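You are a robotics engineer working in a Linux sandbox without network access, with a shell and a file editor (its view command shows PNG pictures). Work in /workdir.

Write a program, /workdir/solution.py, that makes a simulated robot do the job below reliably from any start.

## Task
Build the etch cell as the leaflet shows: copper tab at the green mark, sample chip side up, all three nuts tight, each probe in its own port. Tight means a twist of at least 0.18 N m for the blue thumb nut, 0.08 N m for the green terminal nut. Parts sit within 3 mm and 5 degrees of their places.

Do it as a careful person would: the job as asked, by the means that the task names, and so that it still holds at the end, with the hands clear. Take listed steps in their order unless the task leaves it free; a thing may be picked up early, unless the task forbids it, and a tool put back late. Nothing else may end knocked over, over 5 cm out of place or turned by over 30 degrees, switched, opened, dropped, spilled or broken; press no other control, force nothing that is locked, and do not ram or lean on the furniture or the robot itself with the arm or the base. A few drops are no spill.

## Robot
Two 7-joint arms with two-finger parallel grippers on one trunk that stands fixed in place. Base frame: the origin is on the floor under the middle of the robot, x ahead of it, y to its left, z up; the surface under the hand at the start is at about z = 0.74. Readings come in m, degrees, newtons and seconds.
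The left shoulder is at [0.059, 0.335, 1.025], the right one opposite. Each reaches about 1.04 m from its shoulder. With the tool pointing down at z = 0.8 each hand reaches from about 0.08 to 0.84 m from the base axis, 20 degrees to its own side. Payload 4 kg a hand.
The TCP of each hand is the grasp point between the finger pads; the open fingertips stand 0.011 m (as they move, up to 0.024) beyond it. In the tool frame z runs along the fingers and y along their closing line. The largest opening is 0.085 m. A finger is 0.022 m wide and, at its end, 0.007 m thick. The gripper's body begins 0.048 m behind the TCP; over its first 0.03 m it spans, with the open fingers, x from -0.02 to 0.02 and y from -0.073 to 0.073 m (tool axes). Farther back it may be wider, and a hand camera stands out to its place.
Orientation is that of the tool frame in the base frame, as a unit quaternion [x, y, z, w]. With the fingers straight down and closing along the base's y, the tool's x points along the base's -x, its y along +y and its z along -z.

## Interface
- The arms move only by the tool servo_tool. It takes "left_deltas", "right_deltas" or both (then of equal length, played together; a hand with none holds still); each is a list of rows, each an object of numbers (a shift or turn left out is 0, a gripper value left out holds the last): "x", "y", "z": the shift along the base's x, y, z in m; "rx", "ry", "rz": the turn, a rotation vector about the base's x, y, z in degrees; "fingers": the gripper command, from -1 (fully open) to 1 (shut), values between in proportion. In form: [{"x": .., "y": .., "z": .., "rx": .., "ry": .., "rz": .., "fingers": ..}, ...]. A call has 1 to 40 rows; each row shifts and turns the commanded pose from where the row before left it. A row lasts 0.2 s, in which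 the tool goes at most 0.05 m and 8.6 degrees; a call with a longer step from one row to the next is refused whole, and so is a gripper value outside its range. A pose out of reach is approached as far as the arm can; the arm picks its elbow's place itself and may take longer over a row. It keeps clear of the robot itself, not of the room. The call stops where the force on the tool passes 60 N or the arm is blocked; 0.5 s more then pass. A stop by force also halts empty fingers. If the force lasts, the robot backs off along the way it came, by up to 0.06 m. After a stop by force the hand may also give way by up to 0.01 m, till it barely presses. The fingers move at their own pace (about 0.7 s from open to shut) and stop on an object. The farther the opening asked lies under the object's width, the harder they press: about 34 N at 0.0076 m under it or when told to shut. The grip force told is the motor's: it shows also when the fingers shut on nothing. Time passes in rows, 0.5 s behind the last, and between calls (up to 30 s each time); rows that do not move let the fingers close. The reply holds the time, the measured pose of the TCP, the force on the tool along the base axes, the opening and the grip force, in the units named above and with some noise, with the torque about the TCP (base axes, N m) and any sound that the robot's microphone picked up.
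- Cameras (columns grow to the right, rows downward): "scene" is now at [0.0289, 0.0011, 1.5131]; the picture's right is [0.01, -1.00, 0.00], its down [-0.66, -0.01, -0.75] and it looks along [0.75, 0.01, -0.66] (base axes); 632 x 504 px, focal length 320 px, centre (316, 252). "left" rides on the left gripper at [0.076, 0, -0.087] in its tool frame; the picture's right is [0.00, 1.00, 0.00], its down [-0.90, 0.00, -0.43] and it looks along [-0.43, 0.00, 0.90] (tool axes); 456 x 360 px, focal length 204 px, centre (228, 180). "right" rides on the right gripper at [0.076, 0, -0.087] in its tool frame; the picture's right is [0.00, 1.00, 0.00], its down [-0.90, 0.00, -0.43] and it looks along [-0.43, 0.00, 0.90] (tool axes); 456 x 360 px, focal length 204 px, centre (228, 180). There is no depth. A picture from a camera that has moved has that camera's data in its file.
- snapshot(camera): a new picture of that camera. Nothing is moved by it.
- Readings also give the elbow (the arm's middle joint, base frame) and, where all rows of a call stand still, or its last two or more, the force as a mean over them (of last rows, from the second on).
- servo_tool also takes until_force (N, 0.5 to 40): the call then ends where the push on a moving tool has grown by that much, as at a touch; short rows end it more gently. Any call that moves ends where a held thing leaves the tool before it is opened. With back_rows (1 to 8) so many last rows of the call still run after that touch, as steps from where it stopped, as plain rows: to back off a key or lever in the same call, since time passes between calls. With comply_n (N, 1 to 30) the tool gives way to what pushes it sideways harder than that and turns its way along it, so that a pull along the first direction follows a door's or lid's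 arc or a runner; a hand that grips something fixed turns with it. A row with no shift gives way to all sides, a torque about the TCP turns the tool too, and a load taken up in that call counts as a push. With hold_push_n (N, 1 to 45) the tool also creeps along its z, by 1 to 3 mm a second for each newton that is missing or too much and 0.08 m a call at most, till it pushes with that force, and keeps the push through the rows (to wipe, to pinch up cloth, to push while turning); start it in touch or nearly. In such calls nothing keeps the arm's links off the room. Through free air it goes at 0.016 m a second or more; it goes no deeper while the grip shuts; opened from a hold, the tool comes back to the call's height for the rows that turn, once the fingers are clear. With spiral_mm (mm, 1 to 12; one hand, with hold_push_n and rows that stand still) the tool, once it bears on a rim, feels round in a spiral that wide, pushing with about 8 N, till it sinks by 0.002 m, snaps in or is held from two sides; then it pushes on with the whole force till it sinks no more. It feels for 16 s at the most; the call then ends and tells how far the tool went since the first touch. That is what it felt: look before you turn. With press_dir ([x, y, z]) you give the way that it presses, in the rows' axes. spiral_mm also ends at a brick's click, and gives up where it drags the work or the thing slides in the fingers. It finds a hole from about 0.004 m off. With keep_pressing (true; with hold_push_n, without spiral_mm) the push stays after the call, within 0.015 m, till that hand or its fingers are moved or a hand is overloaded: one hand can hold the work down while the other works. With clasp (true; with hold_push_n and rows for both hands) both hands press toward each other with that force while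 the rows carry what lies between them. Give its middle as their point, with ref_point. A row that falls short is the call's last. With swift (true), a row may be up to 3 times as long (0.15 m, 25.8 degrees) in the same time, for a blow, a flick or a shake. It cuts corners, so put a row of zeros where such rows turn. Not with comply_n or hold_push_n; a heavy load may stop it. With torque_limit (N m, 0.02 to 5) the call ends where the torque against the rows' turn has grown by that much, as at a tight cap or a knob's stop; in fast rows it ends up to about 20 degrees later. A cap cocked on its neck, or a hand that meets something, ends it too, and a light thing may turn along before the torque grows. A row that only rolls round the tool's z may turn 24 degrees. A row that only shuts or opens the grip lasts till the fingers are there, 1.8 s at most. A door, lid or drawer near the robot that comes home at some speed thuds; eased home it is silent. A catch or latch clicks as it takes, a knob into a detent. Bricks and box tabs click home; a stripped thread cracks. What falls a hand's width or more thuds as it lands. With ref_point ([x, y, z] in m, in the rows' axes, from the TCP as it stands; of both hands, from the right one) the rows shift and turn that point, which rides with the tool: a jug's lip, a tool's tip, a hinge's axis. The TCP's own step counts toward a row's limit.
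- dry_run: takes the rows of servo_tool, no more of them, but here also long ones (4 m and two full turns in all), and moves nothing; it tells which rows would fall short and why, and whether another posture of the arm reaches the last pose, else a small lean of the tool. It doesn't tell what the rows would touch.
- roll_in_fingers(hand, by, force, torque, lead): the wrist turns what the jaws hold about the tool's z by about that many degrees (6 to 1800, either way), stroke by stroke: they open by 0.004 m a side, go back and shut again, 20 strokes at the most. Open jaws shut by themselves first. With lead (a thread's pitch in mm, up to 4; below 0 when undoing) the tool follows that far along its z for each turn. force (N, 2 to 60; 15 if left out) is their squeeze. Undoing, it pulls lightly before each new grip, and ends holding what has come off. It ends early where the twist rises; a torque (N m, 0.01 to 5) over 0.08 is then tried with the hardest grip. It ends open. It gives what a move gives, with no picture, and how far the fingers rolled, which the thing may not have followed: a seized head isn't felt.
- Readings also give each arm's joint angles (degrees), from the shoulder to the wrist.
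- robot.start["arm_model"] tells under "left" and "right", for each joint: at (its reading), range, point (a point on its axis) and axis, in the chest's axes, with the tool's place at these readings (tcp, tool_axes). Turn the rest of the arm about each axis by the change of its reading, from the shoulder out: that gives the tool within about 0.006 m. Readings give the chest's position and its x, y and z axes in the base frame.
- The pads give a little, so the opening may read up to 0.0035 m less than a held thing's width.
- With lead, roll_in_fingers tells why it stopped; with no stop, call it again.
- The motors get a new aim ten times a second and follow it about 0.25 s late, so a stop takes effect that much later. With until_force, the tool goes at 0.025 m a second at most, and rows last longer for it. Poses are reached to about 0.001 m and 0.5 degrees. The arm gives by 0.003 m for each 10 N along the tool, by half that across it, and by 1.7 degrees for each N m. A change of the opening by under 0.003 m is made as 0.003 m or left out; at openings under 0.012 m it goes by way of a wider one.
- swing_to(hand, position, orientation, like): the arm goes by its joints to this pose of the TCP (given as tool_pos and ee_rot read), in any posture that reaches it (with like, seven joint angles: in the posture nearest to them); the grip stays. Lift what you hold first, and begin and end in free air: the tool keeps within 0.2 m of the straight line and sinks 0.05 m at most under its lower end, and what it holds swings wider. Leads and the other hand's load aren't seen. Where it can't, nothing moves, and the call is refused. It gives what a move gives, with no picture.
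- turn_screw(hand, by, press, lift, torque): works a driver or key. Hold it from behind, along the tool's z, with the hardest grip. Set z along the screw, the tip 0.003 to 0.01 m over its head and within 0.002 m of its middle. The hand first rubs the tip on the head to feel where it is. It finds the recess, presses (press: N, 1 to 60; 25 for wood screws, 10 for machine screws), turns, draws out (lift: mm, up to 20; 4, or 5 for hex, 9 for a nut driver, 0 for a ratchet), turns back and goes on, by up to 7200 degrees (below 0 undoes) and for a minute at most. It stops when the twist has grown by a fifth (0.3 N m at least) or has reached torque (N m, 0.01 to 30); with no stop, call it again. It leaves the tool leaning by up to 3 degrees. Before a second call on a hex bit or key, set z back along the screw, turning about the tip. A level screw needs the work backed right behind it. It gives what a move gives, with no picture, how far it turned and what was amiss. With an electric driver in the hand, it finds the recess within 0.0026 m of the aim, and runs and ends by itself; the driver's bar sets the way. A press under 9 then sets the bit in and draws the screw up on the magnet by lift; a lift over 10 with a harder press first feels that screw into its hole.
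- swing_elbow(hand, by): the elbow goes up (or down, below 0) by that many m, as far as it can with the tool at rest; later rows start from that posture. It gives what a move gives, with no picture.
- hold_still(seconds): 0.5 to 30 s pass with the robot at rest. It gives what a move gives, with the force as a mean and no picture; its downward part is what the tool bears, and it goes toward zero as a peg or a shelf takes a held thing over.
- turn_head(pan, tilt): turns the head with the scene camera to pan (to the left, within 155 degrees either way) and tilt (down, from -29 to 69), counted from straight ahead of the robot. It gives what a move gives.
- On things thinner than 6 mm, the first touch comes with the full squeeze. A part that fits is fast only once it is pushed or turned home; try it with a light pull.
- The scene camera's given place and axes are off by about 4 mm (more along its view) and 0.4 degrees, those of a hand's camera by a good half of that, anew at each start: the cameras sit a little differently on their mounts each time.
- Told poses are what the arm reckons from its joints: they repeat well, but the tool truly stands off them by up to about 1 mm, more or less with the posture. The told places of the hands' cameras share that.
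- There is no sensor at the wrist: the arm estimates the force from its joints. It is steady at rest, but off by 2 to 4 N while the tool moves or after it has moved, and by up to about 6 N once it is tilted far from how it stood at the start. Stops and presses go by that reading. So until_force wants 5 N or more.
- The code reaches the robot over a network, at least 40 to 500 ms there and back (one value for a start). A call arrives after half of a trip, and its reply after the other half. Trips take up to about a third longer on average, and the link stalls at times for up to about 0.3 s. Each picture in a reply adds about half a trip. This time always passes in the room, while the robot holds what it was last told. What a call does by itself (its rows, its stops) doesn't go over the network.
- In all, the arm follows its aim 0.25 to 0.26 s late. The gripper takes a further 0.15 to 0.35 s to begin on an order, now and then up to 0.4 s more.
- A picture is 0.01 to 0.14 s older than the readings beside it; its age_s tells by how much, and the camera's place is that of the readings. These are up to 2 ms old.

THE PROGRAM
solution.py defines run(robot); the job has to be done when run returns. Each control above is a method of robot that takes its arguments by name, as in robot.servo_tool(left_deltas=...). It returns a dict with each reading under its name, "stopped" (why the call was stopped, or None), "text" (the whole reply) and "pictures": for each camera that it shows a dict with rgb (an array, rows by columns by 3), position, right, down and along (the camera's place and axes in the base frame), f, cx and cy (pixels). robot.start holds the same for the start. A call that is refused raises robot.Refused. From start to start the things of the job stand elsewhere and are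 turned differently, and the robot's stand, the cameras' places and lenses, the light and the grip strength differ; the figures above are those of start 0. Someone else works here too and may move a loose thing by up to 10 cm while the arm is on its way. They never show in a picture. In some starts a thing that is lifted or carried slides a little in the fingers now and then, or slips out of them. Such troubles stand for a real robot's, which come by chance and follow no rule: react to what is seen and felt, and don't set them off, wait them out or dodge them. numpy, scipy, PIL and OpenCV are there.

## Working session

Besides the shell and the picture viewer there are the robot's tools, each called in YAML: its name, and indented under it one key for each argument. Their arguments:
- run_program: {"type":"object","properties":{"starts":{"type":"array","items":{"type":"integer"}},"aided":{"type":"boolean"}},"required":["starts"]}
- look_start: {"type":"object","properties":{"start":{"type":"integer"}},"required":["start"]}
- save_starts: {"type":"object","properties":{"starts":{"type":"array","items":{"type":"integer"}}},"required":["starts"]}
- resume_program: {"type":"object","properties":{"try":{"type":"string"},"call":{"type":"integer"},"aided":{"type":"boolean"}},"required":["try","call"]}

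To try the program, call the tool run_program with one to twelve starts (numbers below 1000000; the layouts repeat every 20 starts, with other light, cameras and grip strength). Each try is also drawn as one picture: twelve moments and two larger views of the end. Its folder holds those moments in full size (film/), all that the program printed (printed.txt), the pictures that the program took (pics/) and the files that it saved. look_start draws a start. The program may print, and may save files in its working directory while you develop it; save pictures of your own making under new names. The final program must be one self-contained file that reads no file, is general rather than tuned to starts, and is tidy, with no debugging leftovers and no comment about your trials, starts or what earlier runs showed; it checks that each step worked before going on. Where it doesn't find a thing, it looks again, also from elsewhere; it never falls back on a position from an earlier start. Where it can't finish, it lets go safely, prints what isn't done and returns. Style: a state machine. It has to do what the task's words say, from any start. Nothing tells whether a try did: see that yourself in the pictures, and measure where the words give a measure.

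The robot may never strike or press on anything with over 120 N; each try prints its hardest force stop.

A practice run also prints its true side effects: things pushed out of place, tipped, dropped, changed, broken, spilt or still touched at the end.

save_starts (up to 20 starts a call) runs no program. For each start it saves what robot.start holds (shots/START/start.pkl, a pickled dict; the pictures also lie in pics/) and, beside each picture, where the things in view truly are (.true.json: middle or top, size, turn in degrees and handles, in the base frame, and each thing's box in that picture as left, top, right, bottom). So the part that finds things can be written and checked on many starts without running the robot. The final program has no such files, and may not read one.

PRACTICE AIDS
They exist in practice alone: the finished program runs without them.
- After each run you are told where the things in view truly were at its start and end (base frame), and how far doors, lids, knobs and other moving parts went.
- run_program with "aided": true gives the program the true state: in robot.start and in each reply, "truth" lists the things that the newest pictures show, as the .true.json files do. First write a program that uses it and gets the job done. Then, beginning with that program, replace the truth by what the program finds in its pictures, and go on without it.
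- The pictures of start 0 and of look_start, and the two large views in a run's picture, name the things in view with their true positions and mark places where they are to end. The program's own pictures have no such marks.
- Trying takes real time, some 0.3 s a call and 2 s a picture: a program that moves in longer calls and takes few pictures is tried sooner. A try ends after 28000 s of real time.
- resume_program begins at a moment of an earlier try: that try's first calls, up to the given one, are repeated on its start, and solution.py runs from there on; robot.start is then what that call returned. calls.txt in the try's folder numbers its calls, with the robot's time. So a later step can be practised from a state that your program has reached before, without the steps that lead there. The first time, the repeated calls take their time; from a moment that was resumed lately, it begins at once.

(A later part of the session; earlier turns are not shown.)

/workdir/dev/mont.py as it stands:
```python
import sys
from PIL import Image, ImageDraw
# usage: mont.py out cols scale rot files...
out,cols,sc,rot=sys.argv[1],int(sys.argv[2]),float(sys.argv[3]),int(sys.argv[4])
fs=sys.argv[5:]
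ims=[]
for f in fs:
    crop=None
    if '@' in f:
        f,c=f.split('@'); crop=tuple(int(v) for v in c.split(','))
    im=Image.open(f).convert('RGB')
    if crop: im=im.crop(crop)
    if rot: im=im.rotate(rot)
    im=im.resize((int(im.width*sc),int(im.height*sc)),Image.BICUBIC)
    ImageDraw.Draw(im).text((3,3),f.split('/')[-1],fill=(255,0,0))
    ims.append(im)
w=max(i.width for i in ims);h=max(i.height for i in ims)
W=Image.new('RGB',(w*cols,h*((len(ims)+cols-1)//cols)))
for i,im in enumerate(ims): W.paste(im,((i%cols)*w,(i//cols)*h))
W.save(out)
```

View /workdir/pics/m.png

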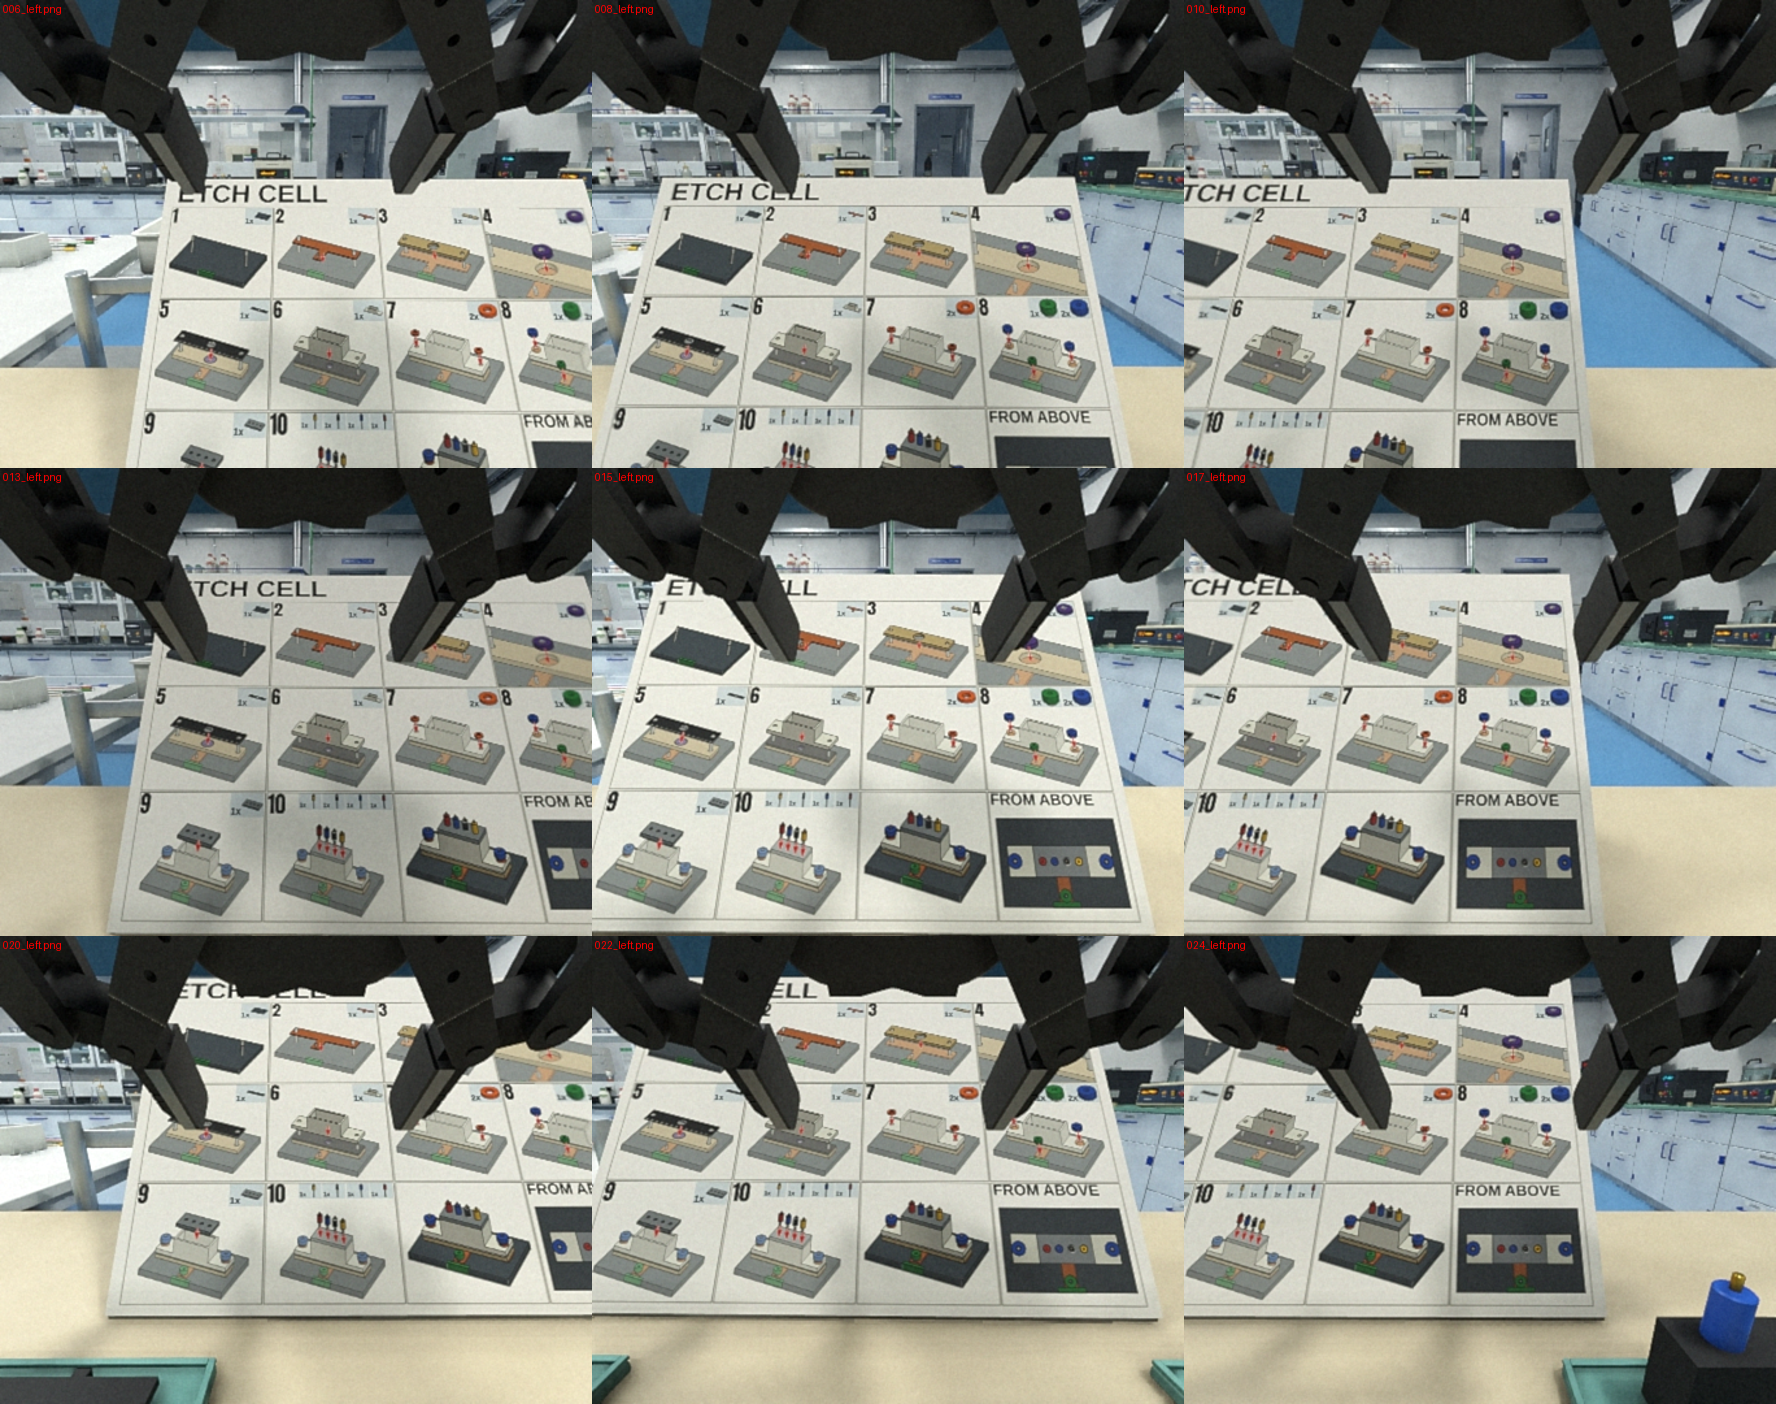

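```bash
cd /workdir/runs/003_start0/pics; python3 ../../../dev/mont.py /workdir/pics/m.png 2 2 180 029_left.png 031_left.png 034_left.png 036_left.png;  python3 ../../../dev/mont.py /workdir/pics/m2.png 2 2 180 039_left.png 043_right.png 045_right.png 047_right.png 050_right.png 027_left.png
```

```text
(no output)
```

View /workdir/pics/m.png

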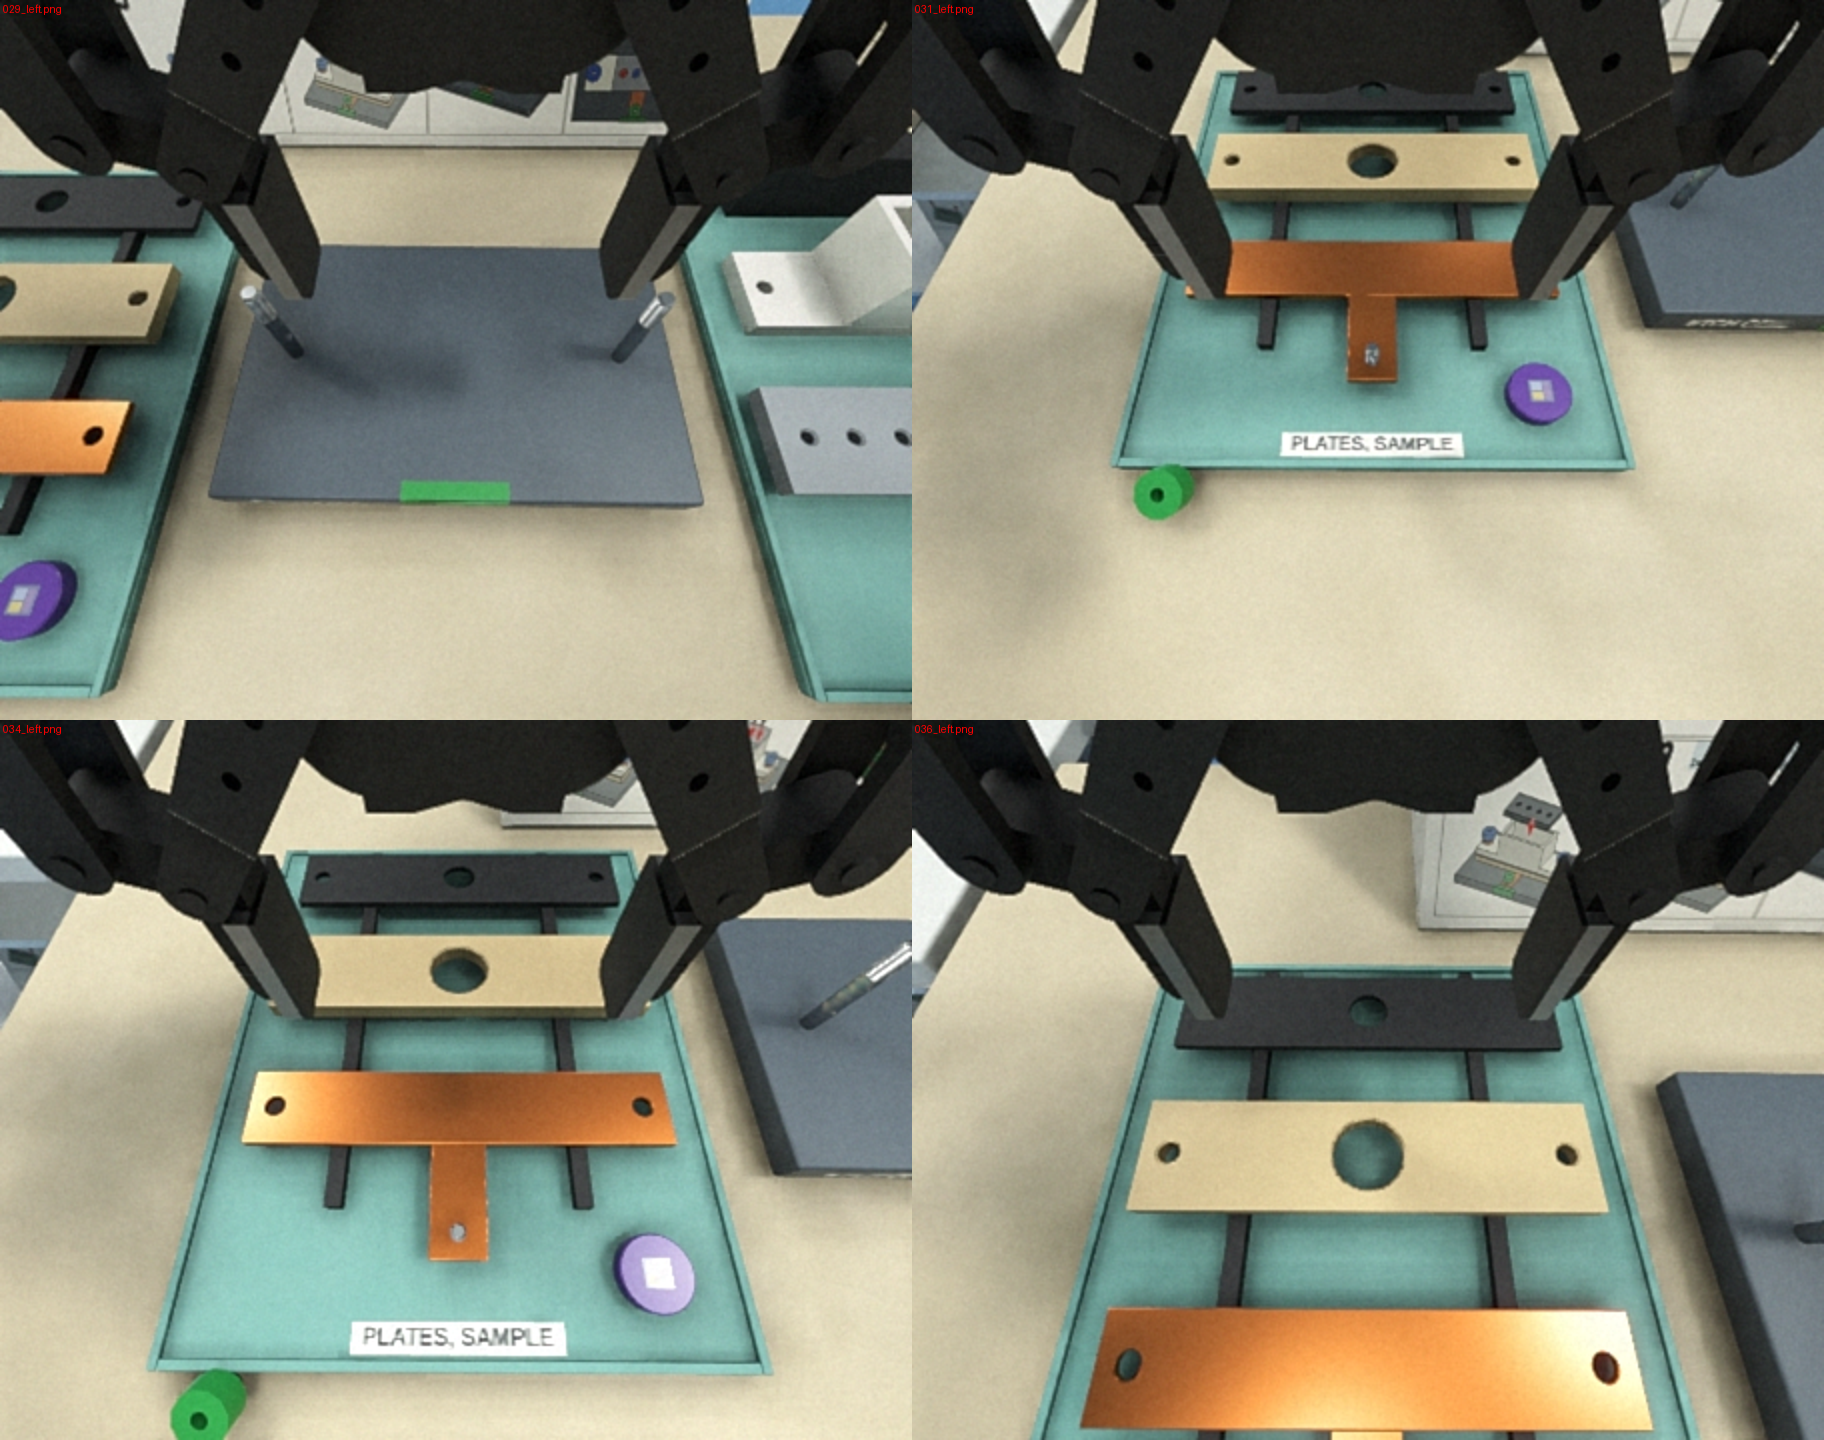

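View /workdir/pics/m2.png

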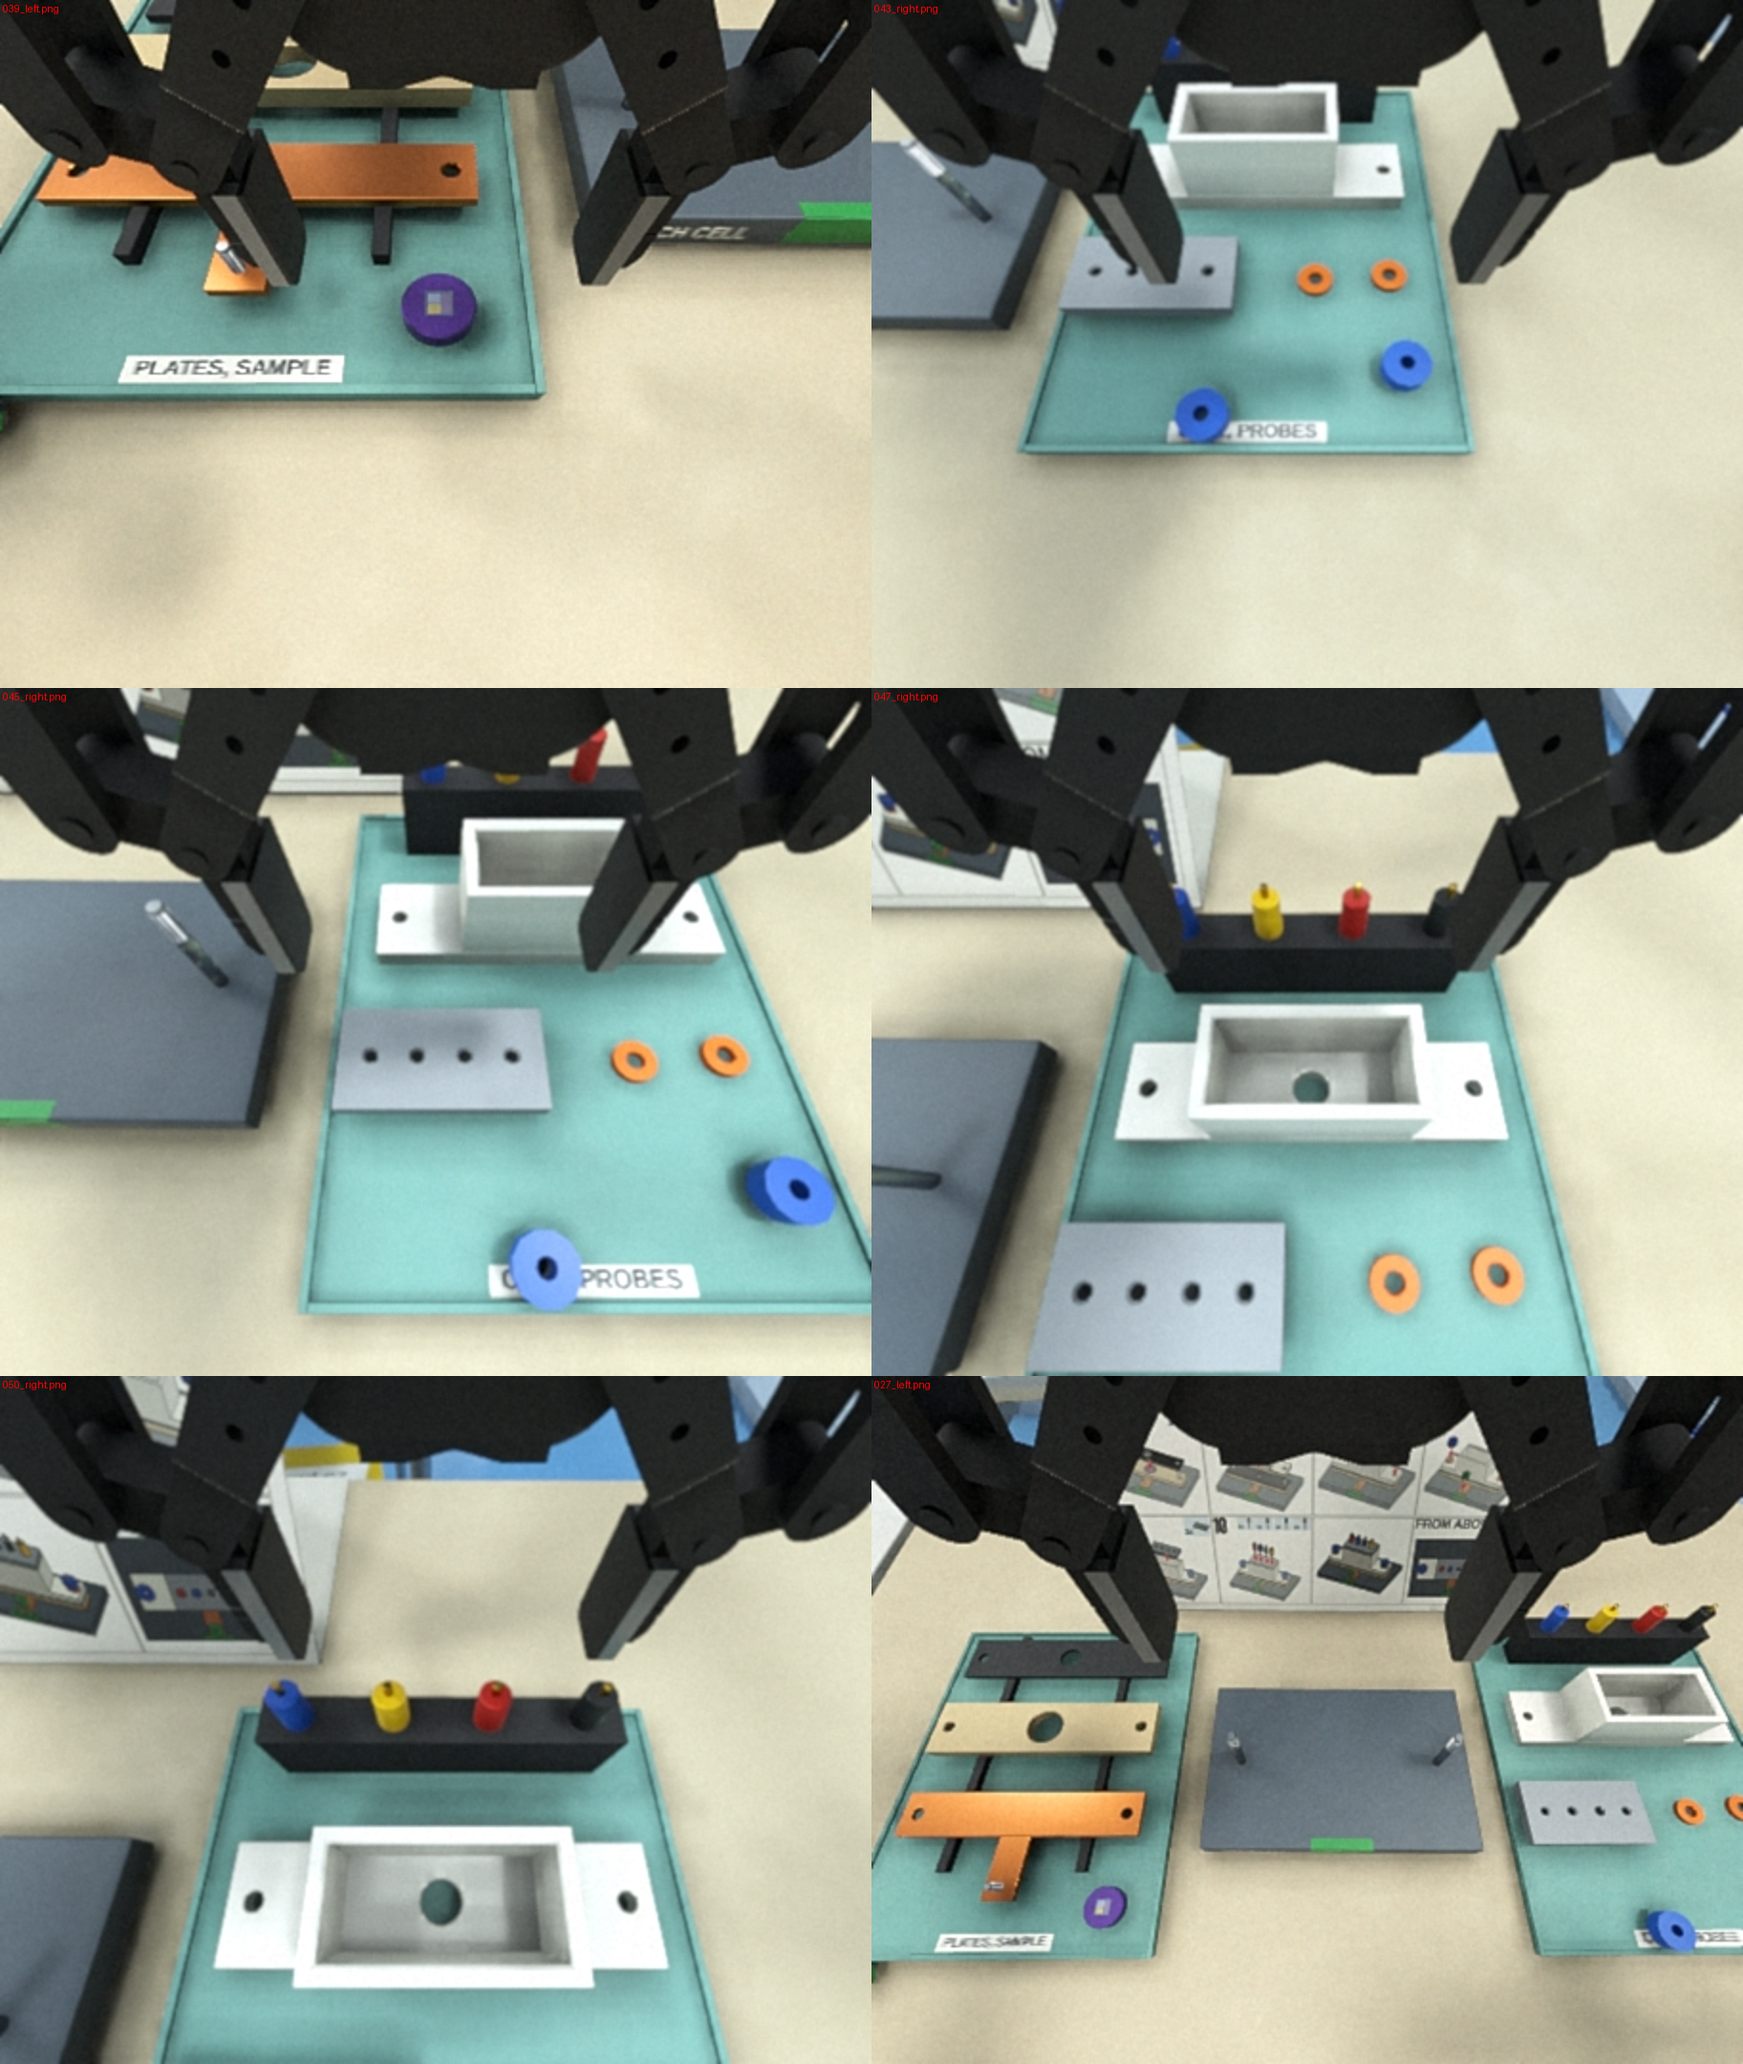

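```bash
cd /workdir
cat > solution.py <<'E'
import numpy as np, time, os, pickle
from scipy.spatial.transform import Rotation as Rot

DOWN = Rot.from_quat([0,1,0,0])
def Rz(a): return Rot.from_euler('z',a,degrees=True)
def Ry(a): return Rot.from_euler('y',a,degrees=True)
def run(robot):
    st = {'r': robot.start}
    log=[]
    cmd={h:[np.array(robot.start[h+'_tool_pos']),Rot.from_quat(robot.start[h+'_ee_rot'])] for h in ('left','right')}
    def move(hand, pos, rot, fingers=None, quiet=False):
        r = st['r']
        p0 = np.array(r[hand+'_tool_pos']); R0 = Rot.from_quat(r[hand+'_ee_rot'])
        d = np.array(pos)-p0; rv = (rot*R0.inv()).as_rotvec(degrees=True)
        n = int(max(np.ceil(np.linalg.norm(d)/0.04), np.ceil(np.linalg.norm(rv)/8.4), 1))
        rows = [dict(x=d[0]/n,y=d[1]/n,z=d[2]/n,rx=rv[0]/n,ry=rv[1]/n,rz=rv[2]/n) for _ in range(n)]
        if fingers is not None: rows[0]['fingers']=fingers
        st['r'] = r = robot.servo_tool(**{hand+'_deltas':rows})
        e=(Rot.from_quat(r[hand+'_ee_rot'])*rot.inv()).as_rotvec(degrees=True)
        print('move', hand, np.round(pos,3), 'err',np.round((np.array(r[hand+'_tool_pos'])-pos)*1000,1), np.round(e,2), r['stopped'], r[hand+'_joint angles'], r[hand+'_opening'], r[hand+'_contact_force'], r[hand+'_wrist_torque'])
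    def snap(c,tag):
        r = robot.snapshot(camera=c)
        log.append(dict(tag=tag,cam=c,pic=r['pictures'][c],truth=r.get('truth'),r={k:v for k,v in st['r'].items() if k not in('pictures',)}))
        return r
    T={t['name']:t for t in robot.start['truth']} if isinstance(robot.start['truth'],list) else None
    print(repr(robot.start['truth'])[:600])
    move('right',[0.45,-0.4,1.0],DOWN)
    B=np.array(T['etch cell base']['centre']); P=np.array(T['beige sample plate']['centre']); W=np.array(T['white cell body']['centre']); L=np.array(T['grey cell lid']['centre'])
    for yaw in (0,45,90,0,-45,-90):
        for z in (0.93,0.84):
            move('left',[P[0]-0.02,P[1],z],Rz(yaw)*DOWN); snap('left','plates')
    for yaw in (-90,0,90):
        for z in (0.93,0.85):
            move('left',[B[0],B[1],z],Rz(yaw)*DOWN); snap('left','base')
    # settling test
    for k in range(4):
        move('left',[B[0],B[1],0.85],Rz(90)*DOWN)
    for k in range(3):
        st['r']=r=robot.servo_tool(left_deltas=[{'x':0.0}]); print('zero',r['left_tool_pos'],r['left_ee_rot'])
    for k in range(6):
        st['r']=r=robot.servo_tool(left_deltas=[{'x':0.0003}]); print('x+.3',r['left_tool_pos'],r['left_ee_rot'])
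    for k in range(4):
        st['r']=r=robot.servo_tool(left_deltas=[{'x':-0.0003}]); print('x-.3',r['left_tool_pos'],r['left_ee_rot'])
    move('left',[B[0]-0.1,B[1],0.85],DOWN)
    move('left',[B[0]-0.09,B[1]+0.06,0.80],Ry(-45)*DOWN); snap('left','base_low')
    move('left',[P[0]-0.16,P[1],0.80],Ry(-45)*DOWN); snap('left','plates_low')
    move('left',[0.42,0.3,0.80],DOWN)
    for f in (-1,-0.6,-0.3,0,0.3,0.5,0.7,1):
        st['r']=r=robot.servo_tool(left_deltas=[{'fingers':f}]); print('f',f,r['left_opening'],r['left_grasp_force'],r['time_s'])
        snap('left','fingers')
    move('left',[0.45,0.35,1.0],DOWN,-1)
    for yaw in (0,45,90,0,-45,-90):
        for z in (0.93,0.86):
            move('right',[W[0]-0.04,W[1],z],Rz(yaw)*DOWN); snap('right','body')
    move('right',[L[0]-0.1,L[1],0.87],DOWN)
    move('right',[L[0]-0.07,L[1],0.79],Ry(-50)*DOWN); snap('right','lid_low')
    move('right',[L[0]-0.09,L[1]-0.13,0.79],Ry(-50)*DOWN); snap('right','nut_low')
    move('right',[0.72,L[1]-0.06,0.85],Ry(-50)*DOWN); snap('right','probe_low')
    move('right',[0.5,-0.4,1.0],DOWN)
    snap('scene','scene')
    pickle.dump(log,open('log.pkl','wb'))
E
```

```text
(no output)
```

run_program:
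  starts: [2,7]
  aided: true

```text
start 2: the program ran to its end; ended at 133 s after 110 calls; force stops 0; side effects: none; picture: runs/004_start2/film.png
truly, at the start (base frame, m): etch cell base middle [0.676, -0.035, 0.779], turned -85.0 degrees; copper contact plate middle [0.564, 0.269, 0.765], turned -90.0 degrees; beige sample plate middle [0.665, 0.269, 0.761], turned -90.0 degrees; purple chip sample middle [0.518, 0.189, 0.753], turned -90.0 degrees; black seal plate middle [0.743, 0.27, 0.758], turned -90.0 degrees; white cell body middle [0.685, -0.295, 0.775], turned -90.0 degrees; orange spacer ring middle [0.509, -0.259, 0.75], turned 151.0 degrees; orange spacer ring middle [0.611, -0.389, 0.75], turned 65.0 degrees; grey cell lid middle [0.595, -0.233, 0.756], turned -90.0 degrees; red counter electrode middle [0.762, -0.317, 0.787], turned -90.0 degrees; blue reference electrode middle [0.762, -0.229, 0.787], turned -90.0 degrees; black heat probe middle [0.762, -0.361, 0.787], turned -90.0 degrees; yellow gas tube middle [0.762, -0.273, 0.787], turned -90.0 degrees; blue thumb nut middle [0.535, -0.323, 0.756], turned 90.0 degrees; blue thumb nut middle [0.559, -0.39, 0.756], turned 135.0 degrees; green terminal nut middle [0.518, 0.349, 0.756], turned 90.0 degrees
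truly, at the end (base frame, m): etch cell base middle [0.676, -0.035, 0.779], turned -85.0 degrees; copper contact plate middle [0.564, 0.269, 0.765], turned -90.0 degrees; beige sample plate middle [0.665, 0.269, 0.761], turned -90.0 degrees; purple chip sample middle [0.518, 0.189, 0.753], turned -90.0 degrees; black seal plate middle [0.743, 0.27, 0.758], turned -90.0 degrees; white cell body middle [0.685, -0.295, 0.775], turned -90.0 degrees; orange spacer ring middle [0.509, -0.259, 0.75], turned 151.0 degrees; orange spacer ring middle [0.611, -0.389, 0.75], turned 65.0 degrees; grey cell lid middle [0.595, -0.233, 0.756], turned -90.0 degrees; red counter electrode middle [0.762, -0.317, 0.787], turned -90.0 degrees; blue reference electrode middle [0.762, -0.229, 0.787], turned -90.0 degrees; black heat probe middle [0.762, -0.361, 0.787], turned -90.0 degrees; yellow gas tube middle [0.762, -0.273, 0.787], turned -90.0 degrees; blue thumb nut middle [0.535, -0.323, 0.756], turned 90.0 degrees; blue thumb nut middle [0.559, -0.39, 0.756], turned 135.0 degrees; green terminal nut middle [0.518, 0.349, 0.756], turned 90.0 degrees
 [-21.9, 79.6, -109.6, 63.9, 88.8, 111.9, 175.4] 0.0852 [-1.2, 1.0, 0.7] [-0.22, -0.26, -0.12]
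move right [ 0.645 -0.295  0.86 ] err [-1.1  0.3 49.3] [ 0.15 -0.06 -4.76] None [-20.4, 84.9, -118.0, 65.7, 97.2, 117.4, 175.4] 0.0852 [-2.5, 0.0, 2.1] [-0.07, -0.45, -0.12]
move right [ 0.645 -0.295  0.93 ] err [ -0.9   0.1 -20.4] [  0.17  -0.   -49.76] None [-21.7, 82.4, -112.9, 65.6, 92.5, 113.7, 175.3] 0.0852 [-2.4, 0.3, 1.5] [-0.04, -0.41, -0.05]
move right [ 0.645 -0.295  0.86 ] err [-1.   0.3 49.4] [  0.17  -0.   -49.76] None [-21.6, 82.5, -112.9, 65.6, 92.5, 113.7, 175.3] 0.0852 [-2.4, 0.3, 1.4] [-0.06, -0.43, -0.07]
move right [ 0.645 -0.295  0.93 ] err [-0.9 -0.2  0.3] [-0.46 -0.11  0.11] None [-23.7, 69.9, -92.2, 63.2, 73.2, 100.9, 138.6] 0.0852 [-1.4, 0.6, -0.4] [-0.22, -0.21, -0.14]
move right [ 0.645 -0.295  0.86 ] err [ 0.6  0.4 -0.3] [0.23 0.34 0.34] None [-25.1, 75.8, -90.0, 68.3, 76.4, 95.3, 136.4] 0.0852 [-2.3, -0.3, -0.2] [0.02, -0.29, -0.12]
move right [ 0.645 -0.295  0.93 ] err [ 0.1  0.2 -0.3] [-0.04 -0.11 -0.43] None [-23.8, 67.7, -87.6, 63.1, 69.1, 97.9, 94.4] 0.0852 [-0.4, -0.1, 1.1] [-0.06, -0.07, -0.08]
move right [ 0.645 -0.295  0.86 ] err [ 0.1 -0.5  0.1] [-0.27  0.24  0.33] None [-25.1, 73.5, -86.0, 68.5, 73.2, 92.6, 92.1] 0.0852 [0.2, 0.9, 1.6] [-0.22, -0.02, -0.06]
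move right [ 0.645 -0.295  0.93 ] err [ 0.1 -0.1  1.1] [ 0.   -0.32 -0.16] None [-24.0, 65.6, -83.8, 63.3, 65.7, 95.3, 50.6] 0.0852 [-1.7, 0.3, 1.3] [-0.13, -0.24, -0.07]
move right [ 0.645 -0.295  0.86 ] err [-0.1  0.1 -1.4] [-0.16 -0.   -0.16] None [-25.1, 71.0, -81.2, 69.1, 69.3, 89.0, 47.5] 0.0852 [1.7, -0.5, 1.5] [0.0, 0.18, 0.01]
move right [ 0.495 -0.233  0.87 ] err [-0.2 -1.1  0.3] [ 0.   -0.11  0.46] None [-29.0, 71.9, -95.7, 100.2, 71.3, 92.2, 108.0] 0.0852 [1.5, -0.2, -1.0] [0.09, 0.12, -0.04]
move right [ 0.525 -0.233  0.79 ] err [ 0.6  0.2 -0.5] [ 0.41  0.1  -0.06] None [-19.6, 78.6, -64.5, 142.1, 143.8, 96.2, 49.9] 0.0852 [-0.5, -0.3, 4.5] [-0.4, 0.34, 0.01]
move right [ 0.505 -0.363  0.79 ] err [14.6 95.7 -0.6] [ 0.2   0.2  -0.16] None [-29.8, 90.4, -75.1, 145.1, 147.5, 103.9, 66.0] 0.0852 [-1.2, 2.9, 2.6] [-0.73, 0.08, -0.3]
move right [ 0.72  -0.293  0.85 ] err [0.3 0.  0. ] [ 0.   -0.05  0.  ] None [-37.0, 81.6, -83.3, 109.4, 134.8, 70.1, 95.0] 0.0852 [-1.9, 0.6, 2.7] [-0.52, 0.02, -0.22]
move right [ 0.5 -0.4  1. ] err [0.1 0.1 0.9] [ 0.11 -0.23  0.34] None [-50.5, 59.3, -101.4, 87.8, 59.2, 100.7, 136.9] 0.0852 [-0.1, 0.9, -0.6] [-0.23, -0.14, -0.05]

start 7: the program ran to its end; ended at 143 s after 110 calls; force stops 0; side effects: none; picture: runs/004_start7/film.png
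truly, at the start (base frame, m): etch cell base middle [0.658, 0.025, 0.779], turned -96.0 degrees; copper contact plate middle [0.572, 0.303, 0.765], turned -88.0 degrees; beige sample plate middle [0.673, 0.306, 0.761], turned -88.0 degrees; purple chip sample middle [0.528, 0.221, 0.753], turned -88.0 degrees; black seal plate middle [0.751, 0.308, 0.758], turned -88.0 degrees; white cell body middle [0.685, -0.245, 0.775], turned -90.0 degrees; orange spacer ring middle [0.472, -0.293, 0.742], turned 25.0 degrees; orange spacer ring middle [0.6, -0.329, 0.75], turned -90.0 degrees; grey cell lid middle [0.595, -0.183, 0.756], turned -90.0 degrees; red counter electrode middle [0.762, -0.267, 0.787], turned -90.0 degrees; blue reference electrode middle [0.762, -0.179, 0.787], turned -90.0 degrees; black heat probe middle [0.762, -0.311, 0.787], turned -90.0 degrees; yellow gas tube middle [0.762, -0.223, 0.787], turned -90.0 degrees; blue thumb nut middle [0.529, -0.285, 0.756], turned -90.0 degrees; blue thumb nut middle [0.535, -0.331, 0.756], turned 90.0 degrees; green terminal nut middle [0.523, 0.381, 0.756], turned 92.0 degrees
truly, at the end (base frame, m): etch cell base middle [0.658, 0.025, 0.779], turned -96.0 degrees; copper contact plate middle [0.572, 0.303, 0.765], turned -88.0 degrees; beige sample plate middle [0.673, 0.306, 0.761], turned -88.0 degrees; purple chip sample middle [0.528, 0.221, 0.753], turned -88.0 degrees; black seal plate middle [0.751, 0.308, 0.758], turned -88.0 degrees; white cell body middle [0.685, -0.245, 0.775], turned -90.0 degrees; orange spacer ring middle [0.472, -0.293, 0.742], turned 25.0 degrees; orange spacer ring middle [0.6, -0.329, 0.75], turned -90.0 degrees; grey cell lid middle [0.595, -0.183, 0.756], turned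 -90.0 degrees; red counter electrode middle [0.762, -0.267, 0.787], turned -90.0 degrees; blue reference electrode middle [0.762, -0.179, 0.787], turned -90.0 degrees; black heat probe middle [0.762, -0.311, 0.787], turned -90.0 degrees; yellow gas tube middle [0.762, -0.223, 0.787], turned -90.0 degrees; blue thumb nut middle [0.529, -0.285, 0.756], turned -90.0 degrees; blue thumb nut middle [0.535, -0.331, 0.756], turned 90.0 degrees; green terminal nut middle [0.523, 0.381, 0.756], turned 92.0 degrees
 0.36  0.03 -1.93] None [-16.7, 78.2, -107.9, 61.9, 87.4, 111.1, 175.5] 0.0853 [-0.9, 0.9, 2.3] [-0.07, -0.2, -0.11]
move right [ 0.645 -0.245  0.86 ] err [-0.2  0.4 -0.3] [-0.38 -0.28  0.28] None [-19.2, 80.7, -99.1, 68.0, 85.1, 101.8, 175.3] 0.0853 [0.7, 0.6, 1.5] [-0.09, 0.14, 0.08]
move right [ 0.645 -0.245  0.93 ] err [ -0.4  -0.1 -69.6] [ -0.17  -0.33 -44.82] None [-18.4, 83.9, -105.2, 68.0, 90.4, 106.3, 175.0] 0.0853 [-0.1, -0.3, 0.8] [0.04, 0.06, 0.06]
move right [ 0.645 -0.245  0.86 ] err [-0.4 -0.2  0.3] [ -0.17  -0.33 -44.82] None [-18.4, 83.9, -105.1, 68.0, 90.4, 106.3, 174.9] 0.0853 [-0.2, -0.3, 0.8] [0.04, 0.05, 0.06]
move right [ 0.645 -0.245  0.93 ] err [1.  0.4 0.3] [-0.11 -0.11  0.34] None [-18.1, 69.8, -91.4, 61.3, 72.8, 100.6, 135.3] 0.0853 [1.0, 0.2, -0.5] [-0.01, 0.13, -0.15]
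move right [ 0.645 -0.245  0.86 ] err [-0.7 -0.5 -0.4] [ 0.34  0.23 -0.11] None [-20.2, 75.5, -89.2, 67.5, 75.8, 94.6, 132.1] 0.0853 [-1.0, 1.2, 0.9] [-0.03, -0.2, -0.05]
move right [ 0.645 -0.245  0.93 ] err [-0.6  0.  -0.3] [-0.04 -0.11  0.08] None [-18.5, 67.2, -86.1, 61.9, 68.2, 97.3, 91.1] 0.0853 [-0.8, 1.2, 1.5] [-0.08, 0.04, 0.08]
move right [ 0.645 -0.245  0.86 ] err [ 0.6 -0.5  0. ] [-0.21  0.09  0.08] None [-19.7, 73.1, -84.8, 67.2, 72.5, 92.1, 88.1] 0.0853 [-1.9, 0.6, 2.0] [-0.21, -0.15, 0.07]
move right [ 0.645 -0.245  0.93 ] err [-0.2  0.9  0.3] [ 0.   0.  -0.4] None [-18.1, 65.1, -81.6, 61.5, 64.3, 94.8, 47.0] 0.0853 [-0.7, 0.7, -0.1] [-0.07, -0.2, -0.11]
move right [ 0.645 -0.245  0.86 ] err [-0.2 -0.5 -0.1] [0.32 0.   0.32] None [-19.9, 70.5, -80.0, 67.6, 68.0, 88.4, 44.5] 0.0853 [-0.1, 1.9, 1.3] [-0.36, -0.05, -0.03]
move right [ 0.495 -0.183  0.87 ] err [0.6 0.4 0.1] [ 0.23 -0.23 -0.11] None [-22.0, 71.4, -94.2, 97.5, 71.1, 91.3, 103.5] 0.0853 [0.4, -0.3, 1.3] [0.16, 0.13, -0.04]
move right [ 0.525 -0.183  0.79 ] err [ 0.1 -0.2  0.3] [-0.1   0.2  -0.05] None [-9.1, 75.5, -63.0, 137.9, 137.6, 96.0, 44.1] 0.0853 [-2.0, -0.6, -1.2] [0.02, -0.16, 0.04]
move right [ 0.505 -0.313  0.79 ] err [10.2 63.4 -0.3] [-0.21  0.2  -0.1 ] None [-23.2, 83.3, -68.4, 144.8, 144.9, 101.4, 54.9] 0.0853 [-0.2, -1.4, 1.3] [0.24, 0.2, 0.12]
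move right [ 0.72  -0.243  0.85 ] err [-1.2 -0.1 -0.6] [ 0.2   0.1  -0.16] None [-28.9, 74.8, -75.4, 108.3, 132.8, 67.7, 84.3] 0.0853 [-0.7, -1.1, 0.7] [0.0, 0.14, 0.02]
move right [ 0.5 -0.4  1. ] err [ 1.5 -0.2  1.2] [-0.11 -0.23  0.34] None [-50.7, 57.4, -98.9, 87.4, 57.6, 98.8, 138.3] 0.0853 [0.1, 1.5, 0.7] [-0.05, -0.06, -0.03]
```

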